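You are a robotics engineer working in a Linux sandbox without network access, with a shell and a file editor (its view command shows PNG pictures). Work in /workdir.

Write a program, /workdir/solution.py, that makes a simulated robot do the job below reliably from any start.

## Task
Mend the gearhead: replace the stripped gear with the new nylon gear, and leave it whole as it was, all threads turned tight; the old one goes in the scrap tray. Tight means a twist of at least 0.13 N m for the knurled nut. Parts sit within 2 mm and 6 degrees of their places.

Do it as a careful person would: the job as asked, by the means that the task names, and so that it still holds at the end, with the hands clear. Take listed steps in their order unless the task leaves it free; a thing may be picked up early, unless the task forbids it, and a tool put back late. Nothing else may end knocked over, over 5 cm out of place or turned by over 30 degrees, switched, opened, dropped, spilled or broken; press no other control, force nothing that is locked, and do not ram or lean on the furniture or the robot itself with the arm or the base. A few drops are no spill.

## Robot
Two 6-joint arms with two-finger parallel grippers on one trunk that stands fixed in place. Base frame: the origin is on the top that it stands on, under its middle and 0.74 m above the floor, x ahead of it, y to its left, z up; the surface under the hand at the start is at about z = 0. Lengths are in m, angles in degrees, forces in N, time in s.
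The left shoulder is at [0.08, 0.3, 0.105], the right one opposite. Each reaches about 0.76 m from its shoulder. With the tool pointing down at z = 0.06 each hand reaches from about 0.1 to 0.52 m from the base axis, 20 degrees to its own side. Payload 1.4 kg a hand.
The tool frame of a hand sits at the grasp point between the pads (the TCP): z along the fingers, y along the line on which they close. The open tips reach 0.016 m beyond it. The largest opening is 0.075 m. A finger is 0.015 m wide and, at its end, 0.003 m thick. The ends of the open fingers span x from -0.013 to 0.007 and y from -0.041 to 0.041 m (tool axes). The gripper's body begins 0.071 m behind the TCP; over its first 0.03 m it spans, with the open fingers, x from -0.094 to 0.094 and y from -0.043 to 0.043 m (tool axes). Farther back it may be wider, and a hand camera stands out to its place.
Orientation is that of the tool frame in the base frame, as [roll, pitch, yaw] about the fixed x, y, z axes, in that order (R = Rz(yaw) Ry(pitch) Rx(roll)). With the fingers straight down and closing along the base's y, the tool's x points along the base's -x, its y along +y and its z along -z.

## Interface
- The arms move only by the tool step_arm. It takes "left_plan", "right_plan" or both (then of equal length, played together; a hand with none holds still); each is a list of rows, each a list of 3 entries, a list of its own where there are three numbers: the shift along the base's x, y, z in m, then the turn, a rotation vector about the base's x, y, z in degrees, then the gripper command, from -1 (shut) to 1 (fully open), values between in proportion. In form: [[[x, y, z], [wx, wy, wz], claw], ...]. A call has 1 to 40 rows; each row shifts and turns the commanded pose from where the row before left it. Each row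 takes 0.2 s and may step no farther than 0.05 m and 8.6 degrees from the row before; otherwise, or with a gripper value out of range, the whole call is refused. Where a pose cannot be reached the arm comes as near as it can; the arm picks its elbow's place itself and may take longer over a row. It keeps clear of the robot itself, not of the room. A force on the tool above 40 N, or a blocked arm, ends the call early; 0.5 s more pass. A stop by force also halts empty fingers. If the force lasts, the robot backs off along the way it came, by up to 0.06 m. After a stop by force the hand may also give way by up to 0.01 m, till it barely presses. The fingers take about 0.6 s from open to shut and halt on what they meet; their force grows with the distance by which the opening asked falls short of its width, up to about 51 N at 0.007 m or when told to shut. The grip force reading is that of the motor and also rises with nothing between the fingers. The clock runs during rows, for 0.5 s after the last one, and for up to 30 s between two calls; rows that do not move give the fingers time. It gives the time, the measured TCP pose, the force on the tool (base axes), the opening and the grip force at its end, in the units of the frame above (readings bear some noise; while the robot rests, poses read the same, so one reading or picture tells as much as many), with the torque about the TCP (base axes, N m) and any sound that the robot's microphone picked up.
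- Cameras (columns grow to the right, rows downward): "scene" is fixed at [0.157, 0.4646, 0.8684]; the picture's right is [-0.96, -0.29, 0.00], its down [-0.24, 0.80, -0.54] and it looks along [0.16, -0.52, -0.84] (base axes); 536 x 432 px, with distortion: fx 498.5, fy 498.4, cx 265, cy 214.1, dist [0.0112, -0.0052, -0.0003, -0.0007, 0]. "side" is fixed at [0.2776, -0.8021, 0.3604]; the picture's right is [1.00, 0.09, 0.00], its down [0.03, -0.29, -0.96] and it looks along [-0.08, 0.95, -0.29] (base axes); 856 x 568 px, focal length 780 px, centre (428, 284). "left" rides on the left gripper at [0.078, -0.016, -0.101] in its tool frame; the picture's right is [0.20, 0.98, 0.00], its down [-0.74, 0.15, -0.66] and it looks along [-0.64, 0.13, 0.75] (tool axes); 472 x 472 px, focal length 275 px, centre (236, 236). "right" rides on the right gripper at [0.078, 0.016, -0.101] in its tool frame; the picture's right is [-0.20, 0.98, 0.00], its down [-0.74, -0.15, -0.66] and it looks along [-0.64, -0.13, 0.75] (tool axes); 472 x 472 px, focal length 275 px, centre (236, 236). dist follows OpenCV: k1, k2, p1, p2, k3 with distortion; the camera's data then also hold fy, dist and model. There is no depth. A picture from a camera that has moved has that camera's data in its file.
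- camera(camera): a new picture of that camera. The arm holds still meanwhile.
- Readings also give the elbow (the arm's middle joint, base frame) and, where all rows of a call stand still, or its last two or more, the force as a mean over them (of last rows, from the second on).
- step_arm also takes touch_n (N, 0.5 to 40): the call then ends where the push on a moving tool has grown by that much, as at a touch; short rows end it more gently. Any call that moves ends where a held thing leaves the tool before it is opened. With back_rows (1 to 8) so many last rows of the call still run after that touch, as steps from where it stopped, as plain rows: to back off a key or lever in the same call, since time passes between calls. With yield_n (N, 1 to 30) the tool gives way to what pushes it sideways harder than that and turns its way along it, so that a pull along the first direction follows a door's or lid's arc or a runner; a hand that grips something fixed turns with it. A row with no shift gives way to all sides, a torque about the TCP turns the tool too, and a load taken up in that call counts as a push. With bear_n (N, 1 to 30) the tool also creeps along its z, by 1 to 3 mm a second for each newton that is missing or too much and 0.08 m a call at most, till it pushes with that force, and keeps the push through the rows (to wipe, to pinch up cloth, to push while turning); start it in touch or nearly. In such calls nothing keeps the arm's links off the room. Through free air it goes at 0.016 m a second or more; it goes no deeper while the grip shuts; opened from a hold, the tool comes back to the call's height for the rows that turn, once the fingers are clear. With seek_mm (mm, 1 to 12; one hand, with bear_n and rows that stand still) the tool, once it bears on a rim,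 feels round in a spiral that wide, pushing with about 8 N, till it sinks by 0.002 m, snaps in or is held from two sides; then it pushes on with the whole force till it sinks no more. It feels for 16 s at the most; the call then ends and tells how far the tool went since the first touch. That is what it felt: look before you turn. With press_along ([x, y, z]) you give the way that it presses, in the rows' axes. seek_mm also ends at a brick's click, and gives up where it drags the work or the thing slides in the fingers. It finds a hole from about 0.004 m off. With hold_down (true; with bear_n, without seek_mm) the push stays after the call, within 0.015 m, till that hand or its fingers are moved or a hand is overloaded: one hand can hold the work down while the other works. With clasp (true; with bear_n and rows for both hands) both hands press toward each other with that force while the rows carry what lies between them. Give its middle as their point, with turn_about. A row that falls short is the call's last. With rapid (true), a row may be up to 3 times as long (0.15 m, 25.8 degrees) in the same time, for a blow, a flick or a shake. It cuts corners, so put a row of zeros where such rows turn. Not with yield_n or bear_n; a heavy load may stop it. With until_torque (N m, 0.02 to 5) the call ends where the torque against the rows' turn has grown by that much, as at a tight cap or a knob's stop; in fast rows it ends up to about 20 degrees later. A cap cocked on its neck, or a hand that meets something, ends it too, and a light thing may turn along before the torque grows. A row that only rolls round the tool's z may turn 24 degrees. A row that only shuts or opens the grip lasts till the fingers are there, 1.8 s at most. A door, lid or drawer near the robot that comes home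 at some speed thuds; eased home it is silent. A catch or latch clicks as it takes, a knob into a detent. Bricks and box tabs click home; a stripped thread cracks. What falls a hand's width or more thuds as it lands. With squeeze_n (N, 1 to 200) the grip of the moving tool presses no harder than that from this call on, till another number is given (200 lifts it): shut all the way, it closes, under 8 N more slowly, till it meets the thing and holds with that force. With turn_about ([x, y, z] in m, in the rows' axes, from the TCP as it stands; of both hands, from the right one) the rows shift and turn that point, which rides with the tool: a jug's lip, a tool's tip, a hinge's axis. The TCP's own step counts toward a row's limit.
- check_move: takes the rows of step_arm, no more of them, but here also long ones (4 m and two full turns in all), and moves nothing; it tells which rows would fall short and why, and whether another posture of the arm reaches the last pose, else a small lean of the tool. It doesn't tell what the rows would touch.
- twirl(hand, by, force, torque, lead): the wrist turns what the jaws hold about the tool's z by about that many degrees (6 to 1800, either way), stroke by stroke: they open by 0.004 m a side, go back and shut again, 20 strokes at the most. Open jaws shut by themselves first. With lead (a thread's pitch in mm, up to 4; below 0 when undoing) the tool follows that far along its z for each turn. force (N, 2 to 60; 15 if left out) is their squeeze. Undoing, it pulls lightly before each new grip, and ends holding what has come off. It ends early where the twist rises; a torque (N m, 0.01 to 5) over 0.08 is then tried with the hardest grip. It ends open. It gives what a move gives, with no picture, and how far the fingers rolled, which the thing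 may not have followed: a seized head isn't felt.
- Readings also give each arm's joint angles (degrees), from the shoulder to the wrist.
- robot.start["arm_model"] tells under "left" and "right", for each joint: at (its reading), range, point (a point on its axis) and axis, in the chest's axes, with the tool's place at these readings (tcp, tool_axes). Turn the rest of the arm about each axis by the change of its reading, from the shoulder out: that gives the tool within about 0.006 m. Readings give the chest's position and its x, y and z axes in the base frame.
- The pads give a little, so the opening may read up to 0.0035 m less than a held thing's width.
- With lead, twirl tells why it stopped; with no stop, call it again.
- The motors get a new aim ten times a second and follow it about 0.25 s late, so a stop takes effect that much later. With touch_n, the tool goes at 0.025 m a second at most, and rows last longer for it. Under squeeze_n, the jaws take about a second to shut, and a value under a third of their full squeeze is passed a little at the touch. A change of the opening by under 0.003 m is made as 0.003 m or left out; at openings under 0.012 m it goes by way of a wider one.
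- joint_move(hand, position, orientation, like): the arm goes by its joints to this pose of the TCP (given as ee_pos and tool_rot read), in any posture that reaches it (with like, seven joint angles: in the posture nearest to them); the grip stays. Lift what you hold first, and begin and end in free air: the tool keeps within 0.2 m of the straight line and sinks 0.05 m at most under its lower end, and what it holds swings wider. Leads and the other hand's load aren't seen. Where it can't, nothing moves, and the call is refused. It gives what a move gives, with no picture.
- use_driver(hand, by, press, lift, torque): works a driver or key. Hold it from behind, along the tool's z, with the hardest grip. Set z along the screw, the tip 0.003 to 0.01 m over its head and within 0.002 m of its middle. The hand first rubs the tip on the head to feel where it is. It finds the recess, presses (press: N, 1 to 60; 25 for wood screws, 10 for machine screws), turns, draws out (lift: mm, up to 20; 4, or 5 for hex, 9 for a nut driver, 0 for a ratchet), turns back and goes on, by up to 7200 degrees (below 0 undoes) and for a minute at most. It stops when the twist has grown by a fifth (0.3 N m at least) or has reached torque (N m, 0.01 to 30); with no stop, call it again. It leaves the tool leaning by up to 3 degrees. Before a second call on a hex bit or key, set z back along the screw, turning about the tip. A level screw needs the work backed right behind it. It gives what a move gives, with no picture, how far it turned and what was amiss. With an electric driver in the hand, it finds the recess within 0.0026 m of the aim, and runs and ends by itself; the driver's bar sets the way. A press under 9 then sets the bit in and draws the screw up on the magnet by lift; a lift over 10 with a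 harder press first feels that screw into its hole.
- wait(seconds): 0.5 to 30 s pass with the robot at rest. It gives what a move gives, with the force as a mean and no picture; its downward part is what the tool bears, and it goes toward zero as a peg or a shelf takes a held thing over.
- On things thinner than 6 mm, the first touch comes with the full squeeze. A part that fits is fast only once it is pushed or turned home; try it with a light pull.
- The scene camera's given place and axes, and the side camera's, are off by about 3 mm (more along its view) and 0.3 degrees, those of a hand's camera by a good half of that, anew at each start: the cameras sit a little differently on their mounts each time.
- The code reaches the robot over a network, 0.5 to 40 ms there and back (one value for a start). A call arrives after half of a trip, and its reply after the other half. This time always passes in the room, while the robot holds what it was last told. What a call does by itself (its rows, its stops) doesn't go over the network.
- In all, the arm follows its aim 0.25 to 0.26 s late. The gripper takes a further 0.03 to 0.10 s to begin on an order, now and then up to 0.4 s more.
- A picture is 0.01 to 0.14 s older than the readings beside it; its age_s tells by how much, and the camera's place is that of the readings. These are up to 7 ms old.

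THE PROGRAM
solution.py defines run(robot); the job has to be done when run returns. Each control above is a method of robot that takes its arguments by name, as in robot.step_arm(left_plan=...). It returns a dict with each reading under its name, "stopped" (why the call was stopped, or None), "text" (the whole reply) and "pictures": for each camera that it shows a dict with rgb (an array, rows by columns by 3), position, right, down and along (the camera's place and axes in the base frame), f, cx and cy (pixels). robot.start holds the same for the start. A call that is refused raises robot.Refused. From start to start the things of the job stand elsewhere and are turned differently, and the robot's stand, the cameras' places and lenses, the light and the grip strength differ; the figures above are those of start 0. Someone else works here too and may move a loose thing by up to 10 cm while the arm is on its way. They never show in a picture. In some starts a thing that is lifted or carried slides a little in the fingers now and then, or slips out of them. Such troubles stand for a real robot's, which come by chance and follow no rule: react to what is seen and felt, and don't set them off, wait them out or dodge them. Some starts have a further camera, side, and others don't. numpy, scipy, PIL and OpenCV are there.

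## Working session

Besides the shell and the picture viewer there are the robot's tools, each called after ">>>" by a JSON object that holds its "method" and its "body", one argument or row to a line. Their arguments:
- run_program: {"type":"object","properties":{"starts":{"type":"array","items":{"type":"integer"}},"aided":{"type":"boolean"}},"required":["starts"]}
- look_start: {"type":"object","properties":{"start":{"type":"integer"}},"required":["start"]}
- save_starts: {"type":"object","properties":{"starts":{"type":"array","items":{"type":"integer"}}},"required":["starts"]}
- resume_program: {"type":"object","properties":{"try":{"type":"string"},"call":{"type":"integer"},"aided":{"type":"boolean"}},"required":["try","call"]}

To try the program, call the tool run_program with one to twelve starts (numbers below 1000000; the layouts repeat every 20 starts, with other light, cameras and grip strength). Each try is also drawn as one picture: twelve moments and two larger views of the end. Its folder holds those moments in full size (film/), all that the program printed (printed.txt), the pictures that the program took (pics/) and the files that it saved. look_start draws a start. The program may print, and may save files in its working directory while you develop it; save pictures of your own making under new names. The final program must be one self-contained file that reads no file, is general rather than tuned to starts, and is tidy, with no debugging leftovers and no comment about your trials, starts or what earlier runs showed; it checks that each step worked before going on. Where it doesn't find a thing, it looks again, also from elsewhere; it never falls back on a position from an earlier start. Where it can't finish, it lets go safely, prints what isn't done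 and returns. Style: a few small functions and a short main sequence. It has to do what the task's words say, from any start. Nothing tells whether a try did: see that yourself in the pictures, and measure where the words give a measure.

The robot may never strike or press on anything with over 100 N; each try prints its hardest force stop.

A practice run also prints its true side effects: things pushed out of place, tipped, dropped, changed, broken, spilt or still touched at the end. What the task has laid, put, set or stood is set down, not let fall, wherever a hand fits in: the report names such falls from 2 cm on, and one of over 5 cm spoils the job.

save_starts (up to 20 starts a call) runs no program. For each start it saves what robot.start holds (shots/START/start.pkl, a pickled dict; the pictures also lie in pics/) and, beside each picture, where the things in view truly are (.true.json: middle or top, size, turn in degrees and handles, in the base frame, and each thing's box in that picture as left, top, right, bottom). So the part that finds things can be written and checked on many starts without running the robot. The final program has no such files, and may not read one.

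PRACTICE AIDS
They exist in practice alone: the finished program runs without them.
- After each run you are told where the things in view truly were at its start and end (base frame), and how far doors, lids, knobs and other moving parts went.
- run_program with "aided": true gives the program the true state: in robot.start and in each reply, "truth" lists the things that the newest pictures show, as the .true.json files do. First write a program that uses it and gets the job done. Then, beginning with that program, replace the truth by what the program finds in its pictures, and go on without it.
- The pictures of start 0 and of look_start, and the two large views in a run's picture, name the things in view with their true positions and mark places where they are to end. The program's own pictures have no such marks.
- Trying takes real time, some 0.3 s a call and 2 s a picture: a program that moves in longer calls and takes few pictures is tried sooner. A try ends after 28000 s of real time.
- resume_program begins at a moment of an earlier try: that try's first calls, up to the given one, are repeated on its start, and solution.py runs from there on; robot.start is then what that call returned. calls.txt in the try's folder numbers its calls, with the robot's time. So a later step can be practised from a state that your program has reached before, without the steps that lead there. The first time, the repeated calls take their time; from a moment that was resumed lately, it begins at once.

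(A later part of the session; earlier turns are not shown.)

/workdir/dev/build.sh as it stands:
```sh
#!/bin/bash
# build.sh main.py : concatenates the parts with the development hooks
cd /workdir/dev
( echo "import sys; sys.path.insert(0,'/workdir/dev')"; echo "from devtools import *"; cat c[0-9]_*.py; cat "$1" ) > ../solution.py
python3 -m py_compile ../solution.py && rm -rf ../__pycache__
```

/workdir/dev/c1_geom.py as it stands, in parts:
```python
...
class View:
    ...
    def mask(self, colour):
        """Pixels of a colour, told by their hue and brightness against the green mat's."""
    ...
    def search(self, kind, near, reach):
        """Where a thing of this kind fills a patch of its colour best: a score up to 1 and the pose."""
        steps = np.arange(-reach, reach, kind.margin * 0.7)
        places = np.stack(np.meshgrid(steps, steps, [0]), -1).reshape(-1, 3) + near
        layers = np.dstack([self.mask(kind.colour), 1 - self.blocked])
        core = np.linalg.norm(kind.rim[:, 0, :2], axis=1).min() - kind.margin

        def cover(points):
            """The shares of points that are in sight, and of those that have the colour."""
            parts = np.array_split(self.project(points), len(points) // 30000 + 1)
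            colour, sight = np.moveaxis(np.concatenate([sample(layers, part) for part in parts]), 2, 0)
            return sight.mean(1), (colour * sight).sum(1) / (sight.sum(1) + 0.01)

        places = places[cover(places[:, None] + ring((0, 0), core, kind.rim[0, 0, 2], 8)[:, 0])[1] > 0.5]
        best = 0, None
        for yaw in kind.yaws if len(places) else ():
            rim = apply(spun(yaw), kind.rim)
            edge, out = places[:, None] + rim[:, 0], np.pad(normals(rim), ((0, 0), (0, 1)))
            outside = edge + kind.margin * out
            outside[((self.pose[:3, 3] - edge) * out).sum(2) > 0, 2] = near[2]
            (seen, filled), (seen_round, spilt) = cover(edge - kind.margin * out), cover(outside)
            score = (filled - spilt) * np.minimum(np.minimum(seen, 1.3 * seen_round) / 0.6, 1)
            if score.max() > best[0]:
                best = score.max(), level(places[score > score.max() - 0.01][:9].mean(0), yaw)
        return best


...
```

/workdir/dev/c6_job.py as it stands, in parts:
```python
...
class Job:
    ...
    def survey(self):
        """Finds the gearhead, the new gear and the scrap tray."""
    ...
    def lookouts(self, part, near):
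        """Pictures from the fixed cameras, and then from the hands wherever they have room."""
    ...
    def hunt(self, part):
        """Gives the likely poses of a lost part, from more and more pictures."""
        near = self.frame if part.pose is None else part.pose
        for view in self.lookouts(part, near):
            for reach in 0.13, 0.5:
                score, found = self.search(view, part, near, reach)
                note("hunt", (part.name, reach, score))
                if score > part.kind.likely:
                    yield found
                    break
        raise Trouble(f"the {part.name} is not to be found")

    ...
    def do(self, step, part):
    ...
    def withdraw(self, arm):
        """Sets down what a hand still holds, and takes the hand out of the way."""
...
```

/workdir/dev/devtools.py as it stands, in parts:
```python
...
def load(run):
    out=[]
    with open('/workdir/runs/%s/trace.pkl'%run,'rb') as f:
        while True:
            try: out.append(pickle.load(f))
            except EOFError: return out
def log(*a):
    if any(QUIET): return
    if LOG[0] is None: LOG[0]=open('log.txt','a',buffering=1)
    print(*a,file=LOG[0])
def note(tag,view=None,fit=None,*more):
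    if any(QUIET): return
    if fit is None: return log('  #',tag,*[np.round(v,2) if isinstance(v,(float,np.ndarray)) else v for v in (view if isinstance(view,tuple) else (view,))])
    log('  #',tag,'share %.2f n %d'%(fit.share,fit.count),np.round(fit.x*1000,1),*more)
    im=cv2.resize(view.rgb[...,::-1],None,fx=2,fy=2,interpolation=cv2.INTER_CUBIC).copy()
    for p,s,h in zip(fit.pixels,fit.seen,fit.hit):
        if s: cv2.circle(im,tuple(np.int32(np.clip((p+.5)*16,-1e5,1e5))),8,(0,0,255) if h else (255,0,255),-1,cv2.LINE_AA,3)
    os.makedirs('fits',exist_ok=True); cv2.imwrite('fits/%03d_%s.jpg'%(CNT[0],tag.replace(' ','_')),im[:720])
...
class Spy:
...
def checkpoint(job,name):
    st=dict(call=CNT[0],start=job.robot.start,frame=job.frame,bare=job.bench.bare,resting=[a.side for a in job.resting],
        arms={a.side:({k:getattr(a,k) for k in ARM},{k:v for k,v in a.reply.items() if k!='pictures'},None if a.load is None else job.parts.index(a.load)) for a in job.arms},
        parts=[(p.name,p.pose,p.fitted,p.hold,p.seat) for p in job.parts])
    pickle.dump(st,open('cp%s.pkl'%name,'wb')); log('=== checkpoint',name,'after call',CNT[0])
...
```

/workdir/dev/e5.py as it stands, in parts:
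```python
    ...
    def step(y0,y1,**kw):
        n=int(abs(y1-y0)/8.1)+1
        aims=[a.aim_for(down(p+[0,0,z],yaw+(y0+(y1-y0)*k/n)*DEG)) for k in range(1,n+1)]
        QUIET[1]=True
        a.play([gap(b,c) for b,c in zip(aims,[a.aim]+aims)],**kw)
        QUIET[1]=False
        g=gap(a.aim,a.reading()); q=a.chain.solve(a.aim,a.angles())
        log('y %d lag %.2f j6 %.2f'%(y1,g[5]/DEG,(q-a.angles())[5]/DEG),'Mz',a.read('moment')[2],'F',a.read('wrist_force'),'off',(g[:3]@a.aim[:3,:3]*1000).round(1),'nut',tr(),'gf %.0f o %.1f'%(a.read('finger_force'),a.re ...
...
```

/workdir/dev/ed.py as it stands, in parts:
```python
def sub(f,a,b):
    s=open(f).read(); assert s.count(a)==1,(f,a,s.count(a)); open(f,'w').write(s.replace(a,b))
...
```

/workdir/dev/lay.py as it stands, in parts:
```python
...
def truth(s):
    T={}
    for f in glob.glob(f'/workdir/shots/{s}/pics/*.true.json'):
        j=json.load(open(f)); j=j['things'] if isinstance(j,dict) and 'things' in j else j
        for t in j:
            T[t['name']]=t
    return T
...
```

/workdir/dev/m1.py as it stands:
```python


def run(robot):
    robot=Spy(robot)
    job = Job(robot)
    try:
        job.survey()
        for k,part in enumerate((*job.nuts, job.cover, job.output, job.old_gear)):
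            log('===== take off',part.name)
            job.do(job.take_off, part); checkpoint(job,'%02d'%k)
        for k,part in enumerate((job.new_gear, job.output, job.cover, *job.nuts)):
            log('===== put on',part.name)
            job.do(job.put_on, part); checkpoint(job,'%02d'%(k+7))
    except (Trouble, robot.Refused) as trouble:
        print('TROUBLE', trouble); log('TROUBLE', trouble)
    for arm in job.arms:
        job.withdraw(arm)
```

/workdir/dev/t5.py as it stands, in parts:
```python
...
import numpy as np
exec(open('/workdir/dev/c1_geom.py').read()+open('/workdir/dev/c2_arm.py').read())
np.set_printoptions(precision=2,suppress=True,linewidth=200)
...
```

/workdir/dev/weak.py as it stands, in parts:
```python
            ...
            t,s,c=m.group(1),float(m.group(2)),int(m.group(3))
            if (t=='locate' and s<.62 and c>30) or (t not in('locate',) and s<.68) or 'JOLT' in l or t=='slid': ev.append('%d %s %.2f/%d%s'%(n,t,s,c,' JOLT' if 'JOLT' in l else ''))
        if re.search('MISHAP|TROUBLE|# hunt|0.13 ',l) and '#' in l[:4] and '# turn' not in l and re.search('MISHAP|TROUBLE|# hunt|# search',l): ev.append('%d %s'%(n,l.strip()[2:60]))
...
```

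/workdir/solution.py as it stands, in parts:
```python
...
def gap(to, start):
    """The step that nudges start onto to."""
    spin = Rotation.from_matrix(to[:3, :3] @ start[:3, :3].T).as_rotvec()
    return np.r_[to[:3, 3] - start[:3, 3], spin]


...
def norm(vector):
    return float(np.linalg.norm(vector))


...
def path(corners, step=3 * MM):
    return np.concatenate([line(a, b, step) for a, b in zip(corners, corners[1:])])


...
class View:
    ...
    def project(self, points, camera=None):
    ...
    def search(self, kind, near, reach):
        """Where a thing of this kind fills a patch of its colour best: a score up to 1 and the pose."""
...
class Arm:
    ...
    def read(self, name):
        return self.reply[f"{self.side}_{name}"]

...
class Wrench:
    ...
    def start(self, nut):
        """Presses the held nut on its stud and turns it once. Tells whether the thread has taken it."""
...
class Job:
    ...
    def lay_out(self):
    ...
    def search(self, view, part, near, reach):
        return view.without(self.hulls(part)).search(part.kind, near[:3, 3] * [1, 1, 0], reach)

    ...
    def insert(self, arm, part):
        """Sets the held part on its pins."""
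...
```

```bash
cd /workdir; sed -n 260,510p dev/c6_job.py; cat dev/devtools.py
```

```text
        """Stands the held part on the mat, at a spot that still looks bare from close by."""
        part = arm.load
        for _ in range(4):
            spot = self.free_spot(arm, taker)
            arm.travel(spot @ inverse(part.hold))
            self.sight(arm)
            patch = self.bench.patch(apply(spot, part.kind.hull))
            note("spot", (spot[:3, 3] * 1000, (patch & self.taken).sum(), patch.sum()))
            if (patch & self.taken).sum() < 0.3 * patch.sum():
                return self.set_down(arm, spot @ inverse(part.hold))
            self.bench.bare &= ~self.taken
        raise Trouble(f"there is no room for the {part.name}")

    def pick(self, arm, part):
        """Tries once to pick up a loose part: True if it is held, False if it was elsewhere, None if it didn't show."""
        tool = self.grasp(arm, part, part.pose)[1]
        self.use(arm).travel(tool, min(OPEN, part.kind.width + 2 * SLACK))
        for rise in 0.03, None:
            self.sight(arm)
            if not self.spot(part):
                return None
            last, (cost, tool) = tool, self.grasp(arm, part, part.pose)
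            if tool is None or norm(gap(tool, last)[:2]) > (0.02 if rise else 0.006):
                return False
            arm.move(*arm.way(arm.pose(), raised(tool, rise or 0.02)), min(OPEN, part.kind.width + SLACK + 4 * MM),
                     lead=arm.lag())
        self.take(arm, part, tool)
        return True

    def fetch(self, arm, part):
        """Gets a loose part into this hand from wherever it is; the other hand brings it nearer if need be."""
        if arm.load is part:
            return
        for hand in self.arms:
            if hand.load is part:
                self.park(hand, arm)
        guesses, shown = self.hunt(part), None if part.pose is None else True
        for _ in range(12):
            if shown is None:
                part.pose = next(guesses)
            costs = {hand: self.grasp(hand, part, part.pose)[0] for hand in self.arms}
            hand = arm if costs[arm] < min(costs.values()) + 1.5 else min(costs, key=costs.get)
            shown = self.pick(hand, part) if costs[hand] < np.inf else None
            if shown and hand is arm and part.hold[2, 2] < -np.cos(3 * DEG):
                return
            if shown:
                self.park(hand, arm)
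        raise Trouble(f"the {part.name} cannot be picked up")

    # ------------------------------------------------------------ the gearhead

    def along(self, arm, tools):
        """Of some tool poses, the one with the camera looking along the gearhead."""
        return min(tools, key=lambda tool: 2 * abs(wrap(heading(tool) - heading(self.frame) - np.pi / 2, np.pi))
                   + abs(arm.roll(tool)))

    def seat_grasp(self, arm, part):
        return self.along(arm, [part.seat @ inverse(hold) for hold in self.holds(arm, part)])

    def nearest(self, T):
        return min(self.arms, key=lambda arm: norm((T[:3, 3] - arm.foot)[:2]))

    def arm_for(self, part):
        if part.kind is NUT:
            return self.nearest(part.seat)
        return min(self.arms, key=lambda arm: arm.lean(raised(self.seat_grasp(arm, part), part.kind.entry + 0.006)) / DEG
                   + (arm.side == "left"))

    def approach(self, arm, part, tool):
        """Brings the open fingers over a fitted part, and makes sure of where they are."""
        arm.travel(tool, min(OPEN, part.kind.width + SLACK + 8 * MM * (part.kind is not NUT)))
        self.sight(arm)
        arm.move(raised(tool, 0.025), lead=arm.lag())
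        if not self.sight(arm):
            raise Mishap("the gearhead is not where it was seen")

    def lift_out(self, arm, part):
        """Draws a fitted part straight up off its pins."""
        tool = self.seat_grasp(arm, part)
        self.approach(arm, part, tool)
        self.take(arm, part, tool)
        arm.move(*arm.way(arm.pose(), raised(arm.pose(), part.kind.entry + 0.01), 0.005), lead=arm.lag())

    def line_up(self, arm, seat):
        """Brings the held part to rest just over the pins of a seat."""
        part, over = arm.load, raised(seat, arm.load.kind.entry + 0.003)
        if part.has_slid():
            raise Mishap(f"the {part.name} has slid in the fingers")
        arm.move(*arm.way(arm.pose(), raised(over, 0.004) @ inverse(part.hold)), lead=arm.lag())
        arm.settle(over @ inverse(part.hold), 0.5 * MM, 2)
        for _ in range(3):
            self.sight(arm)
            note("miss", gap(arm.pose() @ part.hold, seat) * np.repeat([1000, 1 / DEG], 3))
            if arm.settle(over @ inverse(part.hold), 0.45 * MM):
                break

    def meshing_seats(self, part):
        """The seats of a part, turned so that a gear's teeth fall between those of the pinion that drives it."""
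        if not part.kind.teeth:
            return [part.seat]
        driver = self.new_gear if part is self.output else self.brass
        phase = (heading(self.frame) - heading(driver.pose)) * PINION
        return [level(part.seat[:3, 3], heading(self.frame) + (phase + k * 2 * np.pi) / part.kind.teeth)
                for k in range(part.kind.teeth)]

    def push_home(self, arm, seat):
        """Lowers a part that is on its pins; a gear is turned a little if its teeth meet. Tells whether it is home."""
        part = arm.load
        for share in (0, 1 / 3, -1 / 3, 1 / 6, 1 / 2) if part.kind.teeth else (0, 0):
            tool = seat @ spun(share * 2 * np.pi / max(part.kind.teeth, 1)) @ inverse(part.hold)
            if share:
                arm.settle(at_height(tool, arm.pose()[2, 3] + 0.003), MM, 3)
            arm.sink(raised(tool, -0.003), 3 * MM)
            self.sight(arm)
            note("home", gap(arm.pose() @ part.hold, seat) * np.repeat([1000, 1 / DEG], 3))
            if (arm.pose() @ part.hold)[2, 3] < seat[2, 3] + 1.5 * MM:
                return True
        return False

    def insert(self, arm, part):
        """Sets the held part on its pins."""
        tool = self.along(arm, [seat @ inverse(part.hold) for seat in self.meshing_seats(part)])
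        part.seat = tool @ part.hold
        arm.travel(tool)
        self.sight(arm)
        for shift in TRIES:
            seat = part.seat @ shift
            self.line_up(arm, seat)
            if arm.sink(raised(seat, part.kind.entry - 0.004) @ inverse(part.hold), 1.5 * MM) and self.push_home(arm, seat):
                self.release(arm, seat[2, 3])
                part.fitted = True
                return
        raise Mishap(f"the {part.name} does not go onto its seat")

    def unscrew(self, arm, nut):
        """Turns a nut off its stud and holds it."""
        wrench = Wrench(arm, nut.seat[:3, 3])
        self.approach(arm, nut, wrench.tool(wrench.low))
        arm.move(wrench.tool(wrench.low), lead=arm.lag(), pace=0.012)
        wrench.undo()
        self.have(arm, nut, NUT.held(0))

    def screw_on(self, arm, nut):
        """Starts the held nut on its stud and turns it tight."""
        nut.hold = nut.hold @ spun(heading(inverse(nut.hold)))
        wrench = Wrench(arm, nut.seat[:3, 3] + [0, 0, NUT.entry])
        arm.travel(wrench.tool(wrench.high))
        self.sight(arm)
        for shift in TRIES[1:5]:
            self.line_up(arm, level(nut.seat[:3, 3], heading(wrench.tool(wrench.high))) @ shift)
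            if wrench.start(nut):
                arm.load, nut.pose, nut.fitted = None, nut.seat, True
                return wrench.tighten()
        raise Mishap("a nut does not take its thread")

    # ------------------------------------------------------------ the steps

    def remove(self, arm, part):
        if part.fitted:
            (self.unscrew if part.kind is NUT else self.lift_out)(self.use(arm), part)

    def take_off(self, part):
        """Takes a part off the gearhead, and stands it on the mat or, if it is scrap, in the tray."""
        arm = self.arm_for(part)
        self.remove(arm, part)
        if part is self.old_gear:
            return self.scrap(part)
        self.fetch(arm, part)
        self.park(arm)

    def scrap(self, part):
        """Stands a part in the middle of the scrap tray."""
        guesses, shown = self.hunt(self.tray), self.tray.pose is not None
        for roll in np.tile([0, 70, -70], 3) * DEG:
            if not shown:
                for arm in self.arms:
                    if arm.load is part:
                        self.park(arm)
                self.tray.pose = next(guesses)
            arm = self.nearest(self.tray.pose)
            self.fetch(arm, part)
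            last = self.tray.pose
            arm.travel(arm.facing(last[:3, 3], roll))
            self.sight(arm)
            shown = self.spot(self.tray)
            if shown and norm(gap(self.tray.pose, last)[:2]) < 0.025:
                floor, holds = raised(self.tray.pose, TRAY_FLOOR), self.turned_holds(part)
                tool = self.grasp(arm, part, floor, holds, self.heights(self.tray))[1]
                if tool is not None:
                    arm.travel(tool)
                    self.set_down(arm, tool, TRAY_FLOOR)
                    arm.travel(arm.pose())
                    self.sight(arm)
                    return self.measure(part, part.pose, 0.004)
        raise Trouble("the scrap tray cannot be reached")

    def put_on(self, part):
        """Fetches a part and fits it."""
        arm = self.arm_for(part)
        self.remove(arm, part)
        self.fetch(arm, part)
        (self.screw_on if part.kind is NUT else self.insert)(arm, part)

    def recover(self, part):
        """Frees the hand after a mishap, and looks for where the part has got to."""
        arm = self.active
        if arm.load is not None and arm.holds(part.kind):
            return self.park(arm)
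        if arm.load is not None:
            arm.load, part.pose = None, arm.pose() @ part.hold
        arm.move(min(OPEN, part.kind.width + SLACK))
        arm.travel(arm.pose())
        if part.pose is None:
            return
        part.fitted = False
        if norm(gap(part.pose, part.seat)[:2]) < 0.03:
            self.sight(arm)
            part.fitted = any(self.measure(part, raised(part.seat, rise), MM) is not None for rise in (0, 0.003, 0.006))
        part.pose = part.seat if part.fitted else level(part.pose[:3, 3] * [1, 1, 0], heading(part.pose))

    def do(self, step, part):
        for attempt in range(6):
            try:
                if attempt:
                    self.recover(part)
                return step(part)
            except Mishap as mishap:
                print(f"{mishap}; trying again".capitalize())
                note("MISHAP", str(mishap))
        raise Trouble(f"the {part.name} keeps going wrong")

    def withdraw(self, arm):
        """Sets down what a hand still holds, and takes the hand out of the way."""
        for _ in range(3):
            try:
                if arm.load is not None and arm.holds(arm.load.kind):
                    self.park(self.use(arm))
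                arm.load = None
                if arm not in self.resting:
                    arm.move(min(OPEN, arm.read("opening") + SLACK))
                return self.rest(arm)
            except (Trouble, self.robot.Refused) as trouble:
                print(f"The {arm.side} hand is not clear yet: {trouble}")
import pickle,time,os,sys,numpy as np,cv2
np.set_printoptions(precision=3,suppress=True,linewidth=200)
T0=time.time(); LOG=[None]; CNT=[0]; QUIET=[False,False]
def load(run):
    out=[]
    with open('/workdir/runs/%s/trace.pkl'%run,'rb') as f:
        while True:
            try: out.append(pickle.load(f))
            except EOFError: return out
def log(*a):
    if any(QUIET): return
    if LOG[0] is None: LOG[0]=open('log.txt','a',buffering=1)
    print(*a,file=LOG[0])
def note(tag,view=None,fit=None,*more):
    if any(QUIET): return
    if fit is None: return log('  #',tag,*[np.round(v,2) if isinstance(v,(float,np.ndarray)) else v for v in (view if isinstance(view,tuple) else (view,))])
    log('  #',tag,'share %.2f n %d'%(fit.share,fit.count),np.round(fit.x*1000,1),*more)
    im=cv2.resize(view.rgb[...,::-1],None,fx=2,fy=2,interpolation=cv2.INTER_CUBIC).copy()
    for p,s,h in zip(fit.pixels,fit.seen,fit.hit):
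        if s: cv2.circle(im,tuple(np.int32(np.clip((p+.5)*16,-1e5,1e5))),8,(0,0,255) if h else (255,0,255),-1,cv2.LINE_AA,3)
    os.makedirs('fits',exist_ok=True); cv2.imwrite('fits/%03d_%s.jpg'%(CNT[0],tag.replace(' ','_')),im[:720])
def brief(t):
    return ' | '.join('%s %s t%s y%s'%(x['name'][:14],(np.array(x['centre'])*1000).round().astype(int).tolist(),x['tilt'],int(x['yaw'])) for x in t if 'centre' in x and x['name'].split()[-1] in('nut','gear','cover'))
class Spy:
    def __init__(s,r,replay=None):
        s.r=r; s.start=r.start; s.Refused=r.Refused; s.f=open('trace.pkl','wb'); s.tr=None; s.old=[]
        if replay:
            s.old=load(replay[0])[:replay[1]+1]; s.start=s.old.pop(0)[2]; QUIET[0]=True
        pickle.dump(('start',{},s.start),s.f); s.last=s.start
    def __getattr__(s,name):
        def f(**kw):
            t=time.time(); CNT[0]+=1
            if not s.old: QUIET[0]=False
            try:
                if s.old:
                    n,kw0,r=s.old.pop(0)
                    if n!=name: QUIET[0]=False; log('REPLAY MISMATCH',CNT[0],n,name); raise SystemExit('replay mismatch')
                    kw=kw0
                else: r=getattr(s.r,name)(**kw)
            except s.Refused as e: log(CNT[0],name,'REFUSED',e); raise
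            s.last=r
            pickle.dump((name,kw,{k:v for k,v in r.items() if k!='text'}),s.f); s.f.flush()
            h=kw.get('hand') or ('left' if 'left_plan' in kw else 'right')
            o={k:(round(v,3) if isinstance(v,float) else v) for k,v in kw.items() if not k.endswith('plan')}
            if name=='camera': log(CNT[0],name,kw['camera'])
            else:
                pl=kw.get(h+'_plan'); d=''
                if pl: d='n%d d%s w%s g%.1f'%(len(pl),(np.sum([x[0] for x in pl],0)*1000).round(1),np.sum([x[1] for x in pl],0).round(1),(pl[-1][2]+1)*37.5)
                ex=[f'{k}: {v}' for k,v in r.items() if k not in ('text','truth','pictures','stopped','clock') and not k.startswith(('left_','right_','chest')) and 'joints allow' not in k]
                o.pop('rapid',0)
                if 'clock' in r: log(CNT[0],name[:4],h[0],d,o or '','-> t%.0f/%.0f'%(r['clock'],time.time()-T0),(np.array(r[h+'_ee_pos'])*1000).round(1),'F',r.get(h+'_mean force',r[h+'_wrist_force']),'Mz',r[h+'_moment'][2],'o%.1f gf%.0f'%(r[h+'_opening']*1000,r[h+'_finger_force']),r['stopped'] or '',*ex)
                else: log(CNT[0],name,o,*ex)
            if r.get('truth'):
                b=set(brief(r['truth']).split(' | '))
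                if s.tr is not None and b-s.tr: log('     truth:',' | '.join(sorted(b-s.tr)))
                s.tr=b
            return r
        return f
def save(name,obj): pickle.dump(obj,open(name+'.pkl','wb'))
ARM=('aim','jaws','error','spread','looked_at','fixes','mount','angles')
def checkpoint(job,name):
    st=dict(call=CNT[0],start=job.robot.start,frame=job.frame,bare=job.bench.bare,resting=[a.side for a in job.resting],
        arms={a.side:({k:getattr(a,k) for k in ARM},{k:v for k,v in a.reply.items() if k!='pictures'},None if a.load is None else job.parts.index(a.load)) for a in job.arms},
        parts=[(p.name,p.pose,p.fitted,p.hold,p.seat) for p in job.parts])
    pickle.dump(st,open('cp%s.pkl'%name,'wb')); log('=== checkpoint',name,'after call',CNT[0])
def restore(Job,spy,path):
    st=pickle.load(open('/workdir/runs/'+path+'.pkl','rb')); spy.start=st['start']; CNT[0]=st['call']
    job=Job(spy); job.frame=st['frame']; job.bench.bare=st['bare']; job.lay_out()
    for p,(n,ps,f,h,seat) in zip(job.parts,st['parts']):
        assert p.name==n,(p.name,n); p.pose,p.fitted,p.hold=ps,f,h
        if seat is not None: p.seat=seat
    for a in job.arms:
        d,a.reply,l=st['arms'][a.side]; a.__dict__.update(d); a.load=None if l is None else job.parts[l]
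        if a.side in st['resting']: job.resting.add(a)
        else: job.active=a
    return job
```

```bash
cd /workdir; cat dev/t9.py; cat dev/lay.py | head -40; python3 - <<'E'
import json,glob
f=sorted(glob.glob('shots/100/pics/*scene*.true.json'))
print(f)
for t in json.load(open(f[0])): print(t)
E
```

```text
import sys; sys.path.insert(0,'/workdir/dev')
import numpy as np,cv2,lay,off
ns={}; exec(compile(open('/workdir/solution.py').read(),'s','exec'),ns); ns['note']=lambda *a:None
for s in map(int,sys.argv[1:]):
    st=lay.start(s); T=lay.truth(s); g=np.array(T['gearhead cover']['centre'][:2]); o=[]
    class R: start=st
    job=ns['Job'](R()); job.frame=ns['level']([*g,0]); job.lay_out()
    for cam in('scene','side'):
        v=ns['View'](st['pictures'][cam])
        if cam=='scene':
            sh,f=ns['find_gearhead'](v)
            if sh<.8 or np.hypot(*(f[:2,3]-g))>.012: o.append('G %.2f %s h%d'%(sh,((f[:2,3]-g)*1000).round(),np.degrees(ns['heading'](f))))
        for p,n in((job.new_gear,'new nylon gear'),(job.tray,'scrap tray')):
            sc,f=job.search(v,p,job.frame,.5)
            e=np.hypot(*(f[:2,3]-T[n]['centre'][:2]))*1000 if sc else 0
            if sc>p.kind.likely-.1 and e>15 or (cam=='scene' and sc<.8): o.append('%s %s sc%.2f e%d%s'%(cam,n[:3],sc,e,' FALSE' if sc>p.kind.likely and e>25 else ''))
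    if o: print(s,*o,sep=' | ',flush=True)
import pickle,json,glob,numpy as np
def truth(s):
    T={}
    for f in glob.glob(f'/workdir/shots/{s}/pics/*.true.json'):
        j=json.load(open(f)); j=j['things'] if isinstance(j,dict) and 'things' in j else j
        for t in j:
            T[t['name']]=t
    return T
def start(s): return pickle.load(open(f'/workdir/shots/{s}/start.pkl','rb'))
if __name__=='__main__':
    for s in range(20):
        T=truth(s); g=np.array(T['gearhead cover']['centre'][:2]); n=np.array(T['new nylon gear']['centre'][:2]); t=np.array(T['scrap tray']['centre'][:2]); l=T['gearhead leaflet']
        rr=lambda p:'%.2f/%.2f'%(np.hypot(*(p-[.06,.3])),np.hypot(*(p-[.06,-.3])))
        print(s,'G',g,rr(g),'new',n,'rel',((n-g)*1000).round(),rr(n),'tray',t,int(T['scrap tray']['yaw']),rr(t),'leaf',np.round(np.array(l['centre'][:2])-g,2),int(l['yaw']))
['shots/100/pics/000_scene.true.json']
time_s
things
```

View /workdir/start0/pics/000_side.png

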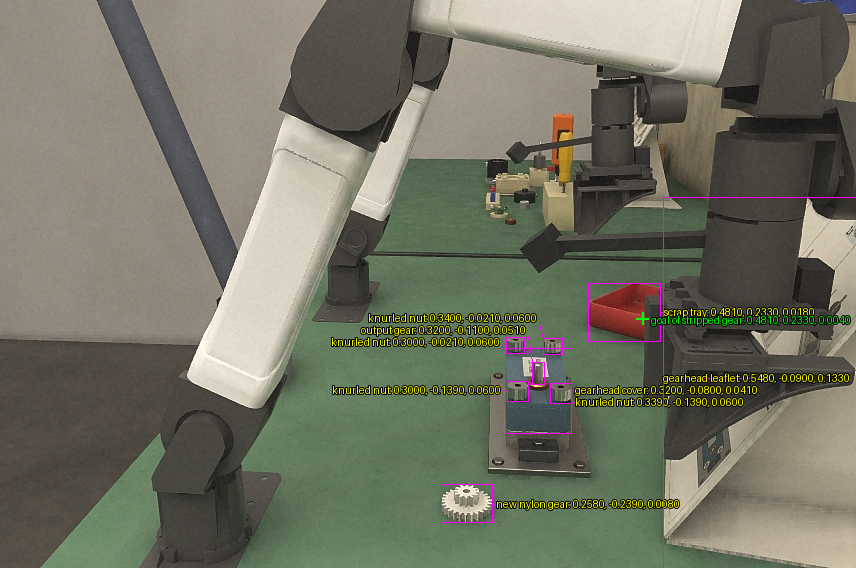

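```bash
cd /workdir/dev; python3 lay.py; python3 - <<'E'
import lay
T=lay.truth(100)
for k,v in T.items(): print(k,v)
E
```

```text
0 G [ 0.32 -0.08] 0.46/0.34 new [ 0.258 -0.239] rel [ -62. -159.] 0.57/0.21 tray [0.481 0.233] -128 0.43/0.68 leaf [ 0.23 -0.01] -102
1 G [ 0.27 -0.08] 0.43/0.30 new [0.372 0.007] rel [102.  87.] 0.43/0.44 tray [0.209 0.162] -56 0.20/0.49 leaf [0.31 0.07] -77
2 G [ 0.32 -0.03] 0.42/0.37 new [ 0.277 -0.213] rel [ -43. -183.] 0.56/0.23 tray [0.337 0.3  ] -68 0.28/0.66 leaf [0.31 0.01] -75
3 G [ 0.22 -0.13] 0.46/0.23 new [ 0.3  -0.22] rel [ 80. -90.] 0.57/0.25 tray [0.245 0.064] -121 0.30/0.41 leaf [0.29 0.11] -78
4 G [0.27 0.02] 0.35/0.38 new [0.093 0.002] rel [-177.  -18.] 0.30/0.30 tray [0.38  0.342] -61 0.32/0.72 leaf [ 0.3  -0.04] -79
5 G [ 0.32 -0.13] 0.50/0.31 new [ 0.301 -0.271] rel [ -19. -141.] 0.62/0.24 tray [0.426 0.135] -74 0.40/0.57 leaf [ 0.24 -0.05] -93
6 G [ 0.22 -0.13] 0.46/0.23 new [ 0.218 -0.327] rel [  -2. -197.] 0.65/0.16 tray [0.227 0.215] -109 0.19/0.54 leaf [ 0.25 -0.  ] -74
7 G [ 0.32 -0.08] 0.46/0.34 new [ 0.152 -0.1  ] rel [-168.  -20.] 0.41/0.22 tray [0.428 0.192] -107 0.38/0.61 leaf [ 0.33 -0.04] -86
8 G [ 0.32 -0.08] 0.46/0.34 new [ 0.329 -0.218] rel [   9. -138.] 0.58/0.28 tray [0.284 0.259] -63 0.23/0.60 leaf [0.26 0.05] -80
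9 G [ 0.32 -0.08] 0.46/0.34 new [ 0.194 -0.077] rel [-126.    3.] 0.40/0.26 tray [0.272 0.265] -94 0.21/0.60 leaf [ 0.25 -0.01] -101
10 G [0.27 0.02] 0.35/0.38 new [ 0.106 -0.013] rel [-164.  -33.] 0.32/0.29 tray [0.248 0.26 ] -101 0.19/0.59 leaf [0.26 0.11] -86
11 G [ 0.22 -0.13] 0.46/0.23 new [ 0.237 -0.266] rel [  17. -136.] 0.59/0.18 tray [0.278 0.099] -105 0.30/0.45 leaf [ 0.31 -0.02] -100
12 G [ 0.32 -0.03] 0.42/0.37 new [ 0.286 -0.212] rel [ -34. -182.] 0.56/0.24 tray [0.308 0.207] -91 0.26/0.56 leaf [ 0.3  -0.04] -85
13 G [ 0.27 -0.13] 0.48/0.27 new [ 0.255 -0.001] rel [-15. 129.] 0.36/0.36 tray [0.252 0.145] -71 0.25/0.48 leaf [0.26 0.13] -77
14 G [ 0.27 -0.13] 0.48/0.27 new [ 0.17  -0.179] rel [-100.  -49.] 0.49/0.16 tray [0.287 0.218] -115 0.24/0.57 leaf [0.26 0.03] -104
15 G [ 0.32 -0.03] 0.42/0.37 new [ 0.406 -0.01 ] rel [86. 20.] 0.46/0.45 tray [0.411 0.149] -77 0.38/0.57 leaf [0.28 0.13] -88
16 G [ 0.27 -0.08] 0.43/0.30 new [ 0.37  -0.193] rel [ 100. -113.] 0.58/0.33 tray [0.216 0.151] -65 0.22/0.48 leaf [ 0.29 -0.08] -87
17 G [ 0.32 -0.08] 0.46/0.34 new [ 0.353 -0.293] rel [  33. -213.] 0.66/0.29 tray [0.351 0.131] -92 0.34/0.52 leaf [ 0.21 -0.  ] -91
18 G [0.27 0.02] 0.35/0.38 new [ 0.342 -0.024] rel [ 72. -44.] 0.43/0.39 tray [0.222 0.21 ] -123 0.19/0.54 leaf [0.27 0.12] -87
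19 G [ 0.32 -0.08] 0.46/0.34 new [ 0.232 -0.135] rel [-88. -55.] 0.47/0.24 tray [0.372 0.208] -115 0.33/0.60 leaf [0.3  0.01] -105
gearhead cover {'name': 'gearhead cover', 'centre': [0.32, -0.08, 0.041], 'size': [0.136, 0.058, 0.034], 'yaw': -90.0, 'tilt': 0, 'foot_top_z': [0.024, 0.058]}
new nylon gear {'name': 'new nylon gear', 'centre': [0.258, -0.239, 0.008], 'size': [0.042, 0.042, 0.015], 'yaw': -179.0, 'tilt': 0, 'foot_top_z': [0.0, 0.015]}
output gear {'name': 'output gear', 'centre': [0.32, -0.11, 0.051], 'size': [0.044, 0.044, 0.052], 'yaw': -90.0, 'tilt': 0, 'foot_top_z': [0.025, 0.077]}
knurled nut {'name': 'knurled nut', 'centre': [0.339, -0.139, 0.06], 'size': [0.019, 0.019, 0.013], 'yaw': -90.0, 'tilt': 0, 'foot_top_z': [0.053, 0.066]}
scrap {'name': 'scrap', 'top': [0.481, 0.233, 0.004], 'size': [0.124, 0.094], 'yaw': -128.0}
scrap tray {'name': 'scrap tray', 'centre': [0.481, 0.233, 0.018], 'size': [0.13, 0.1, 0.035], 'yaw': -128.0, 'tilt': 0, 'foot_top_z': [0.0, 0.035], 'box': [61, 116, 243, 275]}
parts tray {'name': 'parts tray', 'centre': [0.39, -0.41, 0.01], 'size': [0.13, 0.1, 0.02], 'yaw': -90.0, 'tilt': 0, 'foot_top_z': [0.0, 0.02]}
gearhead leaflet {'name': 'gearhead leaflet', 'centre': [0.548, -0.09, 0.133], 'size': [0.42, 0.193, 0.265], 'yaw': -102.0, 'tilt': 0, 'foot_top_z': [0.0, 0.265], 'box': [0, 176, 66, 313]}
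taped stock carton {'name': 'taped stock carton', 'centre': [0.695, -0.53, 0.055], 'size': [0.24, 0.16, 0.11], 'yaw': -94.0, 'tilt': 0, 'foot_top_z': [0.0, 0.11]}
```

```bash
cd /workdir/dev; cat > t10.py <<'E'
import sys; sys.path.insert(0,'/workdir/dev')
import numpy as np,cv2,lay
ns={}; exec(compile(open('/workdir/solution.py').read(),'s','exec'),ns); ns['note']=lambda *a:None
tiles=[]
for s in map(int,sys.argv[1:]):
    st=lay.start(s); T=lay.truth(s); g=np.array(T['gearhead cover']['centre'][:2]); o=[]
    class R: start=st
    job=ns['Job'](R()); job.frame=ns['level']([*g,0]); job.lay_out()
    for cam in('scene','side'):
        if cam not in st['pictures']: continue
        v=ns['View'](st['pictures'][cam])
        p=job.new_gear
        sc,f=job.search(v,p,job.frame,.5)
        e=np.hypot(*(f[:2,3]-T['new nylon gear']['centre'][:2]))*1000 if sc else 0
        if sc>.6 and e>25:
            print(s,cam,'sc %.2f'%sc,f[:2,3].round(3),'rel',(f[:2,3]-g).round(3),flush=True)
            u=v.project(f[:3,3]).round().astype(int)
            im=cv2.copyMakeBorder(v.rgb[...,::-1],60,60,60,60,0)[u[1]:u[1]+120,u[0]:u[0]+120].copy(); im=cv2.resize(im,(180,180))
            cv2.circle(im,(90,90),3,(0,0,255),1); cv2.putText(im,'%d %s %.2f'%(s,cam,sc),(2,12),0,.45,(0,255,255),1); tiles.append(im)
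while len(tiles)%6: tiles.append(tiles[0]*0)
cv2.imwrite('/tmp/false.png',np.vstack([np.hstack(tiles[i:i+6]) for i in range(0,len(tiles),6)]))
E
time python3 t10.py $(seq 100 159)
```

```text
101 side sc 0.75 [ 0.347 -0.194] rel [ 0.077 -0.114]
103 scene sc 0.81 [0.542 0.182] rel [0.322 0.312]
107 side sc 0.73 [0.7   0.012] rel [0.38  0.092]
111 scene sc 0.71 [0.57  0.117] rel [0.35  0.247]
113 side sc 0.74 [ 0.483 -0.149] rel [ 0.213 -0.019]
119 side sc 0.66 [-0.16   0.249] rel [-0.48   0.329]
132 side sc 0.83 [0.32  0.094] rel [-0.     0.124]
139 side sc 0.68 [0.456 0.172] rel [0.136 0.252]
142 side sc 0.66 [ 0.349 -0.346] rel [ 0.029 -0.316]
146 side sc 0.87 [0.327 0.187] rel [0.107 0.317]
147 side sc 0.73 [ 0.554 -0.065] rel [0.234 0.015]
149 side sc 0.64 [ 0.578 -0.461] rel [ 0.258 -0.381]
153 side sc 0.69 [ 0.555 -0.193] rel [ 0.285 -0.063]
158 side sc 0.64 [0.77  0.158] rel [0.5   0.138]
real	0m11.773s
user	0m11.099s
sys	0m1.387s
```

View /tmp/false.png

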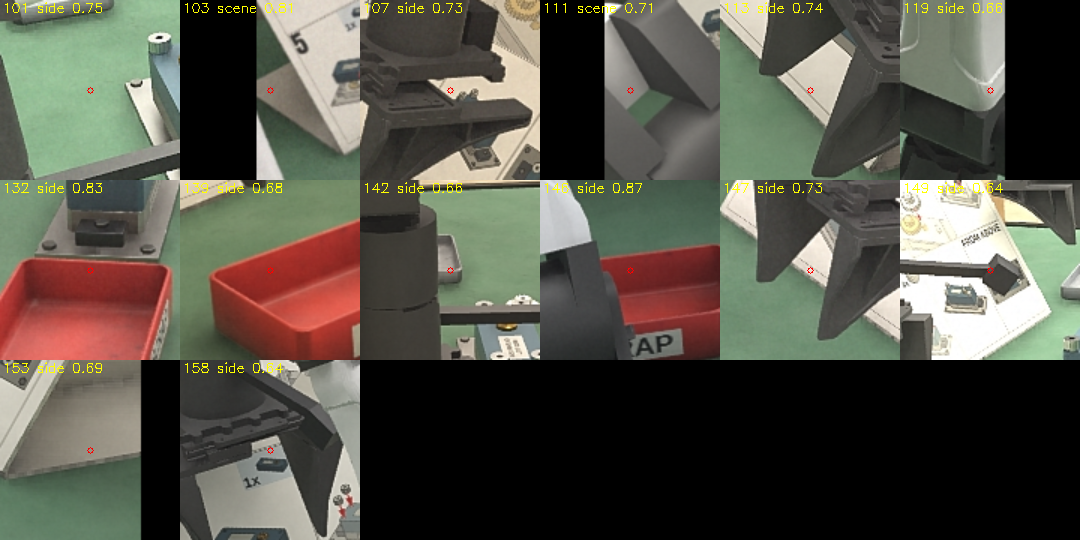

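```bash
cd /workdir/dev; mkdir -p old/v4; cp c[0-9]_*.py m1.py old/v4/; cat ed.py; python3 - <<'E'
from ed import *
sub('c1_geom.py','''        layers = np.dstack([self.mask(kind.colour), 1 - self.blocked])
''','''        own, ground = (np.dstack([self.mask(colour), 1 - self.blocked])
                       for colour in (kind.colour, "other" if kind.round else kind.colour))
''')
sub('c1_geom.py','''        def cover(points):
''','''        def cover(points, layers=own):
''')
sub('c1_geom.py','cover(edge - kind.margin * out), cover(outside)','cover(edge - kind.margin * out), cover(outside, ground)')
E
./build.sh m1.py; cat > t11.py <<'E'
import sys; sys.path.insert(0,'/workdir/dev')
import numpy as np,cv2,lay
ns={}; exec(compile(open('/workdir/solution.py').read(),'s','exec'),ns); ns['note']=lambda *a:None
tr={'scene':[],'side':[]}
for s in map(int,sys.argv[1:]):
    st=lay.start(s); T=lay.truth(s); g=np.array(T['gearhead cover']['centre'][:2]); o=[]
    class R: start=st
    job=ns['Job'](R()); job.frame=ns['level']([*g,0]); job.lay_out()
    for cam in('scene','side'):
        if cam not in st['pictures']: continue
        v=ns['View'](st['pictures'][cam])
        p=job.new_gear
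        sc,f=job.search(v,p,job.frame,.5)
        e=np.hypot(*(f[:2,3]-T['new nylon gear']['centre'][:2]))*1000 if sc else 0
        if sc>.5 and e>25: print(s,cam,'FALSE sc %.2f'%sc,f[:2,3].round(3),'rel',(f[:2,3]-g).round(3),flush=True)
        if sc and e<25: tr[cam].append(round(float(sc),2))
for k in tr: print(k,len(tr[k]),sorted(tr[k]))
E
python3 t11.py $(seq 100 159) $(seq 0 19)
```

```text
def sub(f,a,b):
    s=open(f).read(); assert s.count(a)==1,(f,a,s.count(a)); open(f,'w').write(s.replace(a,b))
def cut(f,a,b,new):
    s=open(f).read(); i=s.index(a); j=s.index(b,i) if b else len(s); open(f,'w').write(s[:i]+new+s[j:])
131 side FALSE sc 0.54 [ 0.418 -0.33 ] rel [ 0.198 -0.2  ]
133 side FALSE sc 0.55 [0.558 0.213] rel [0.288 0.343]
140 side FALSE sc 0.63 [ 0.39  -0.126] rel [ 0.07  -0.046]
142 side FALSE sc 0.54 [0.649 0.187] rel [0.329 0.217]
149 side FALSE sc 0.54 [0.683 0.089] rel [0.363 0.169]
scene 78 [0.6, 0.71, 0.84, 0.85, 0.85, 0.9, 0.93, 0.94, 0.96, 0.97, 0.97, 0.97, 0.98, 0.98, 0.98, 0.98, 0.98, 0.99, 0.99, 0.99, 0.99, 0.99, 0.99, 0.99, 1.0, 1.0, 1.0, 1.0, 1.0, 1.0, 1.0, 1.0, 1.0, 1.0, 1.0, 1.0, 1.0, 1.0, 1.0, 1.0, 1.0, 1.0, 1.0, 1.0, 1.0, 1.0, 1.0, 1.0, 1.0, 1.0, 1.0, 1.0, 1.0, 1.0, 1.0, 1.0, 1.0, 1.0, 1.0, 1.0, 1.0, 1.0, 1.0, 1.0, 1.0, 1.0, 1.0, 1.0, 1.0, 1.0, 1.0, 1.0, 1.0, 1.0, 1.0, 1.0, 1.0, 1.0]
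side 72 [0.42, 0.45, 0.48, 0.54, 0.54, 0.55, 0.55, 0.64, 0.66, 0.69, 0.69, 0.7, 0.74, 0.78, 0.78, 0.79, 0.8, 0.82, 0.82, 0.84, 0.84, 0.85, 0.85, 0.86, 0.88, 0.88, 0.89, 0.9, 0.92, 0.94, 0.95, 0.95, 0.97, 0.97, 0.97, 0.97, 0.98, 0.98, 0.98, 0.98, 0.98, 0.99, 0.99, 0.99, 1.0, 1.0, 1.0, 1.0, 1.0, 1.0, 1.0, 1.0, 1.0, 1.0, 1.0, 1.0, 1.0, 1.0, 1.0, 1.0, 1.0, 1.0, 1.0, 1.0, 1.0, 1.0, 1.0, 1.0, 1.0, 1.0, 1.0, 1.0]
```

```bash
cd /workdir/dev; python3 - <<'E'
from ed import *
sub('c6_job.py','''        near = self.frame if part.pose is None else part.pose
        for view in self.lookouts(part, near):
            for reach in 0.13, 0.5:
                score, found = self.search(view, part, near, reach)
                note("hunt", (part.name, reach, score))
                if score > part.kind.likely:
                    yield found
                    break
''','''        near, tried = self.frame if part.pose is None else part.pose, []
        for view in self.lookouts(part, near):
            for reach in 0.13, 0.5:
                score, found = self.search(view, part, near, reach)
                note("hunt", (part.name, reach, score))
                if score > part.kind.likely and sum(norm(gap(found, T)[:2]) < 0.03 for T in tried) < 2:
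                    tried.append(found)
                    yield found
                    break
''')
sub('c6_job.py','''    def do(self, step, part):
        for attempt in range(6):
''','''    def do(self, step, part):
        note("STEP", self, None, step.__name__, part.name)
        for attempt in range(6):
''')
open('c7_main.py','w').write('''

def run(robot):
    job, todo = Job(robot), []
    try:
        job.survey()
        todo += [(job.take_off, part) for part in (*job.nuts, job.cover, job.output, job.old_gear)]
        todo += [(job.put_on, part) for part in (job.new_gear, job.output, job.cover, *job.nuts)]
        while todo:
            job.do(*todo[0])
            del todo[0]
    except (Trouble, robot.Refused) as trouble:
        note("TROUBLE", str(trouble))
        undone = ", ".join(f"{step.__name__.replace('_', ' ')} the {part.name}" for step, part in todo)
        print(f"Stopped: {trouble}. Not done: {undone or 'the whole job'}.")
    for arm in job.arms:
        job.withdraw(arm)
''')
open('m1.py','w').write('''

_run = run
def run(robot): _run(Spy(robot))
''')
open('m2.py','w').write('''

_run = run
def run(robot):
    robot.start["pictures"].pop("side", None)
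    _run(Spy(robot))
''')
sub('devtools.py','''    if fit is None: return log(''','''    if tag=='STEP':
        STEP[0]+=1; checkpoint(view,'%02d'%STEP[0]); return log('=====',more[0].replace('_',' '),more[1])
    if fit is None: return log(''')
sub('devtools.py','CNT=[0];','CNT=[0]; STEP=[-1];')
E
cat > final.sh <<'E'
#!/bin/bash
# final.sh : concatenates the parts without the development hooks
cd /workdir/dev
cat c0_head.txt c[1-9]_*.py | grep -v '^ *note(' > ../solution.py
python3 -m py_compile ../solution.py && rm -rf ../__pycache__
E
chmod +x final.sh
cat > c0_head.txt <<'E'
"""Mends the gearhead: takes it apart, scraps the stripped gear, fits the new one and closes it again.

The fixed cameras find the things. The hands' cameras measure each grasp and each seat against the
gearhead's own edges, which also tells how far the soft arms lie from their readings.
"""
E
cat fake.py | head -150; cat weak.py
```

```text
"""kinematic stand-in: checks row limits and reach for all layouts"""
import sys,os,copy,time; sys.path.insert(0,'/workdir/dev')
import numpy as np,cv2,lay,devtools,off
from scipy.spatial.transform import Rotation as Ro
os.makedirs('/tmp/off',exist_ok=True); os.chdir('/tmp/off')
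src=open('/workdir/solution.py').read(); ims=[]
for s in map(int,sys.argv[1:]) if sys.argv[1:] else range(20):
    ns={}; exec(compile(src,'/workdir/solution.py','exec'),ns); st=lay.start(s); J={}
    ns['Spy']=lambda r,*a:r; ns['note']=lambda *a:None
    oi=ns['Job'].__init__
    def ini(self,r): oi(self,r); J['job']=self
    ns['Job'].__init__=ini
    def loc(self,*a): self.fixes+=1; return True
    ns['Arm'].locate=loc; ns['Arm'].find_mount=lambda s:True
    def sight(self,arm):
        arm.fixes+=1; self.taken=np.zeros_like(self.bench.bare); R.pics+=1; self.view=ns['View'](st['pictures']['scene'])
        return True
    ns['Job'].sight=sight; ns['Job'].check_hold=lambda *a:None; ns['Job'].measure=lambda s,p,n,r:n
    def hunt(self,p):
        n={'new gear':'new nylon gear'}.get(p.name,p.name); T=lay.truth(s); print('HUNT',n,end=' '); yield ns['level']([*T[n]['centre'][:2],0],np.radians(T[n]['yaw']))
    ns['Job'].hunt=hunt; ns['Job'].spot=lambda s,p:True; ns['Arm'].holds=lambda s,k:True
    ns['checkpoint']=lambda *a:None; ns['log']=lambda *a:None
    osv=ns['Job'].survey
    def sv(self):
        osv(self); T=lay.truth(s)
        for p,n in((self.tray,'scrap tray'),(self.new_gear,'new nylon gear')):
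            if p.pose is None: p.pose=ns['level']([*T[n]['centre'][:2],0],np.radians(T[n]['yaw']))
    ns['Job'].survey=sv
    def pull(self):
        f=sys._getframe(1); return f.f_code.co_name=='undo' and f.f_locals['self'].turned>2060*np.pi/180
    ns['Arm'].pull=pull
    ot=ns['Wrench'].turn
    def tn(self,r): ot(self,r); return max(0,self.turned-2060*np.pi/180)*.065
    ns['Wrench'].turn=tn
    osd=ns['Job'].set_down; leans=[]
    def sd(self,arm,tool,h=0.):
        leans.append('%s:%s%.0f'%(arm.load.name[:3],arm.side[0],arm.lean(tool)*57.3)); osd(self,arm,tool,h)
    ns['Job'].set_down=sd
    ol=ns['Job'].line_up
    def lu(self,arm,seat):
        leans.append('>%s:%s%.0f'%(arm.load.name[:3],arm.side[0],arm.lean(ns['raised'](seat,arm.load.kind.entry+.003)@np.linalg.inv(arm.load.hold))*57.3)); ol(self,arm,seat)
    ns['Job'].line_up=lu
    class R:
        start=st; cur=dict(st); t=0; pics=0; lean=0; track=[]
        class Refused(Exception): pass
        def camera(s,camera): return st
        def step_arm(s,rapid=False,**kw):
            for side in('left','right'):
                pl=kw.get(side+'_plan')
                if pl is None: continue
                assert 1<=len(pl)<=40
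                p=np.array(R.cur[side+'_ee_pos']); M=Ro.from_euler('xyz',R.cur[side+'_tool_rot'],True)
                for d,w,g in pl:
                    k=3 if rapid else 1
                    assert np.linalg.norm(d)<=.05*k and np.linalg.norm(w)<=8.6*k and -1<=g<=1
                    p=p+d; M=Ro.from_rotvec(w,degrees=True)*M; R.t+=.2; R.track.append(p)
                    R.lean=max(R.lean,np.degrees(np.arccos(min(1,-M.as_matrix()[2,2]))))
                R.t+=.5; R.cur=dict(R.cur); R.cur[side+'_ee_pos']=p.tolist(); R.cur[side+'_tool_rot']=M.as_euler('xyz',True).tolist()
                R.cur['stopped']=None; o=(g+1)*.0375
                if o<.005:
                    f=sys._getframe(1); o=.0175
                    while f:
                        if 'cover' in f.f_code.co_name: o=.057
                        f=f.f_back
                R.cur[side+'_opening']=o
            return R.cur
    t=time.time(); print(s,end=' '); ns['run'](R()); job=J['job']
    print('sim %.0f pics %d lean %.0f cpu %.1f'%(R.t,R.pics,R.lean,time.time()-t),*leans)
    H=job.bench.heights(job.hulls()); im=cv2.applyColorMap(np.uint8(np.clip(H/.08,0,1)*255),cv2.COLORMAP_VIRIDIS)
    for c in job.bench.cells(np.array(R.track)): im[c[1],c[0]]=(0,0,255)
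    im=cv2.resize(im[40:260,20:170].transpose(1,0,2)[::-1,::-1],None,fx=1.7,fy=1.7,interpolation=cv2.INTER_NEAREST); cv2.putText(im,str(s),(5,20),0,.7,(0,0,0),2); ims.append(np.pad(im,((0,4),(0,4),(0,0))))
off.tile(ims,'/workdir/pics/z1.png')
import sys,re,numpy as np
for run in sys.argv[1:]:
    L=open('/workdir/runs/%s/log.txt'%run).read().split('\n'); n=0; step=''; out=[]; n0=0; miss=0; loc=[]; hold=[]; ev=[]
    for l in L+['===== end']:
        m=re.match(r'(\d+) ',l)
        if m: n=int(m.group(1))
        if l.startswith('====='):
            if step: out.append('%s:%d%s'%(step,n-n0,'/m%d'%miss if miss else ''))
            step=''.join(w[:3] for w in l.split()[2:4]); n0=n; miss=0
        if '# miss' in l: miss+=1
        m=re.search(r'# (\D+) share ([\d.]+) n (\d+)',l)
        if m:
            t,s,c=m.group(1),float(m.group(2)),int(m.group(3))
            if (t=='locate' and s<.62 and c>30) or (t not in('locate',) and s<.68) or 'JOLT' in l or t=='slid': ev.append('%d %s %.2f/%d%s'%(n,t,s,c,' JOLT' if 'JOLT' in l else ''))
        if re.search('MISHAP|TROUBLE|# hunt|0.13 ',l) and '#' in l[:4] and '# turn' not in l and re.search('MISHAP|TROUBLE|# hunt|# search',l): ev.append('%d %s'%(n,l.strip()[2:60]))
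    print(run,*out); print('    ',' | '.join(ev))
```

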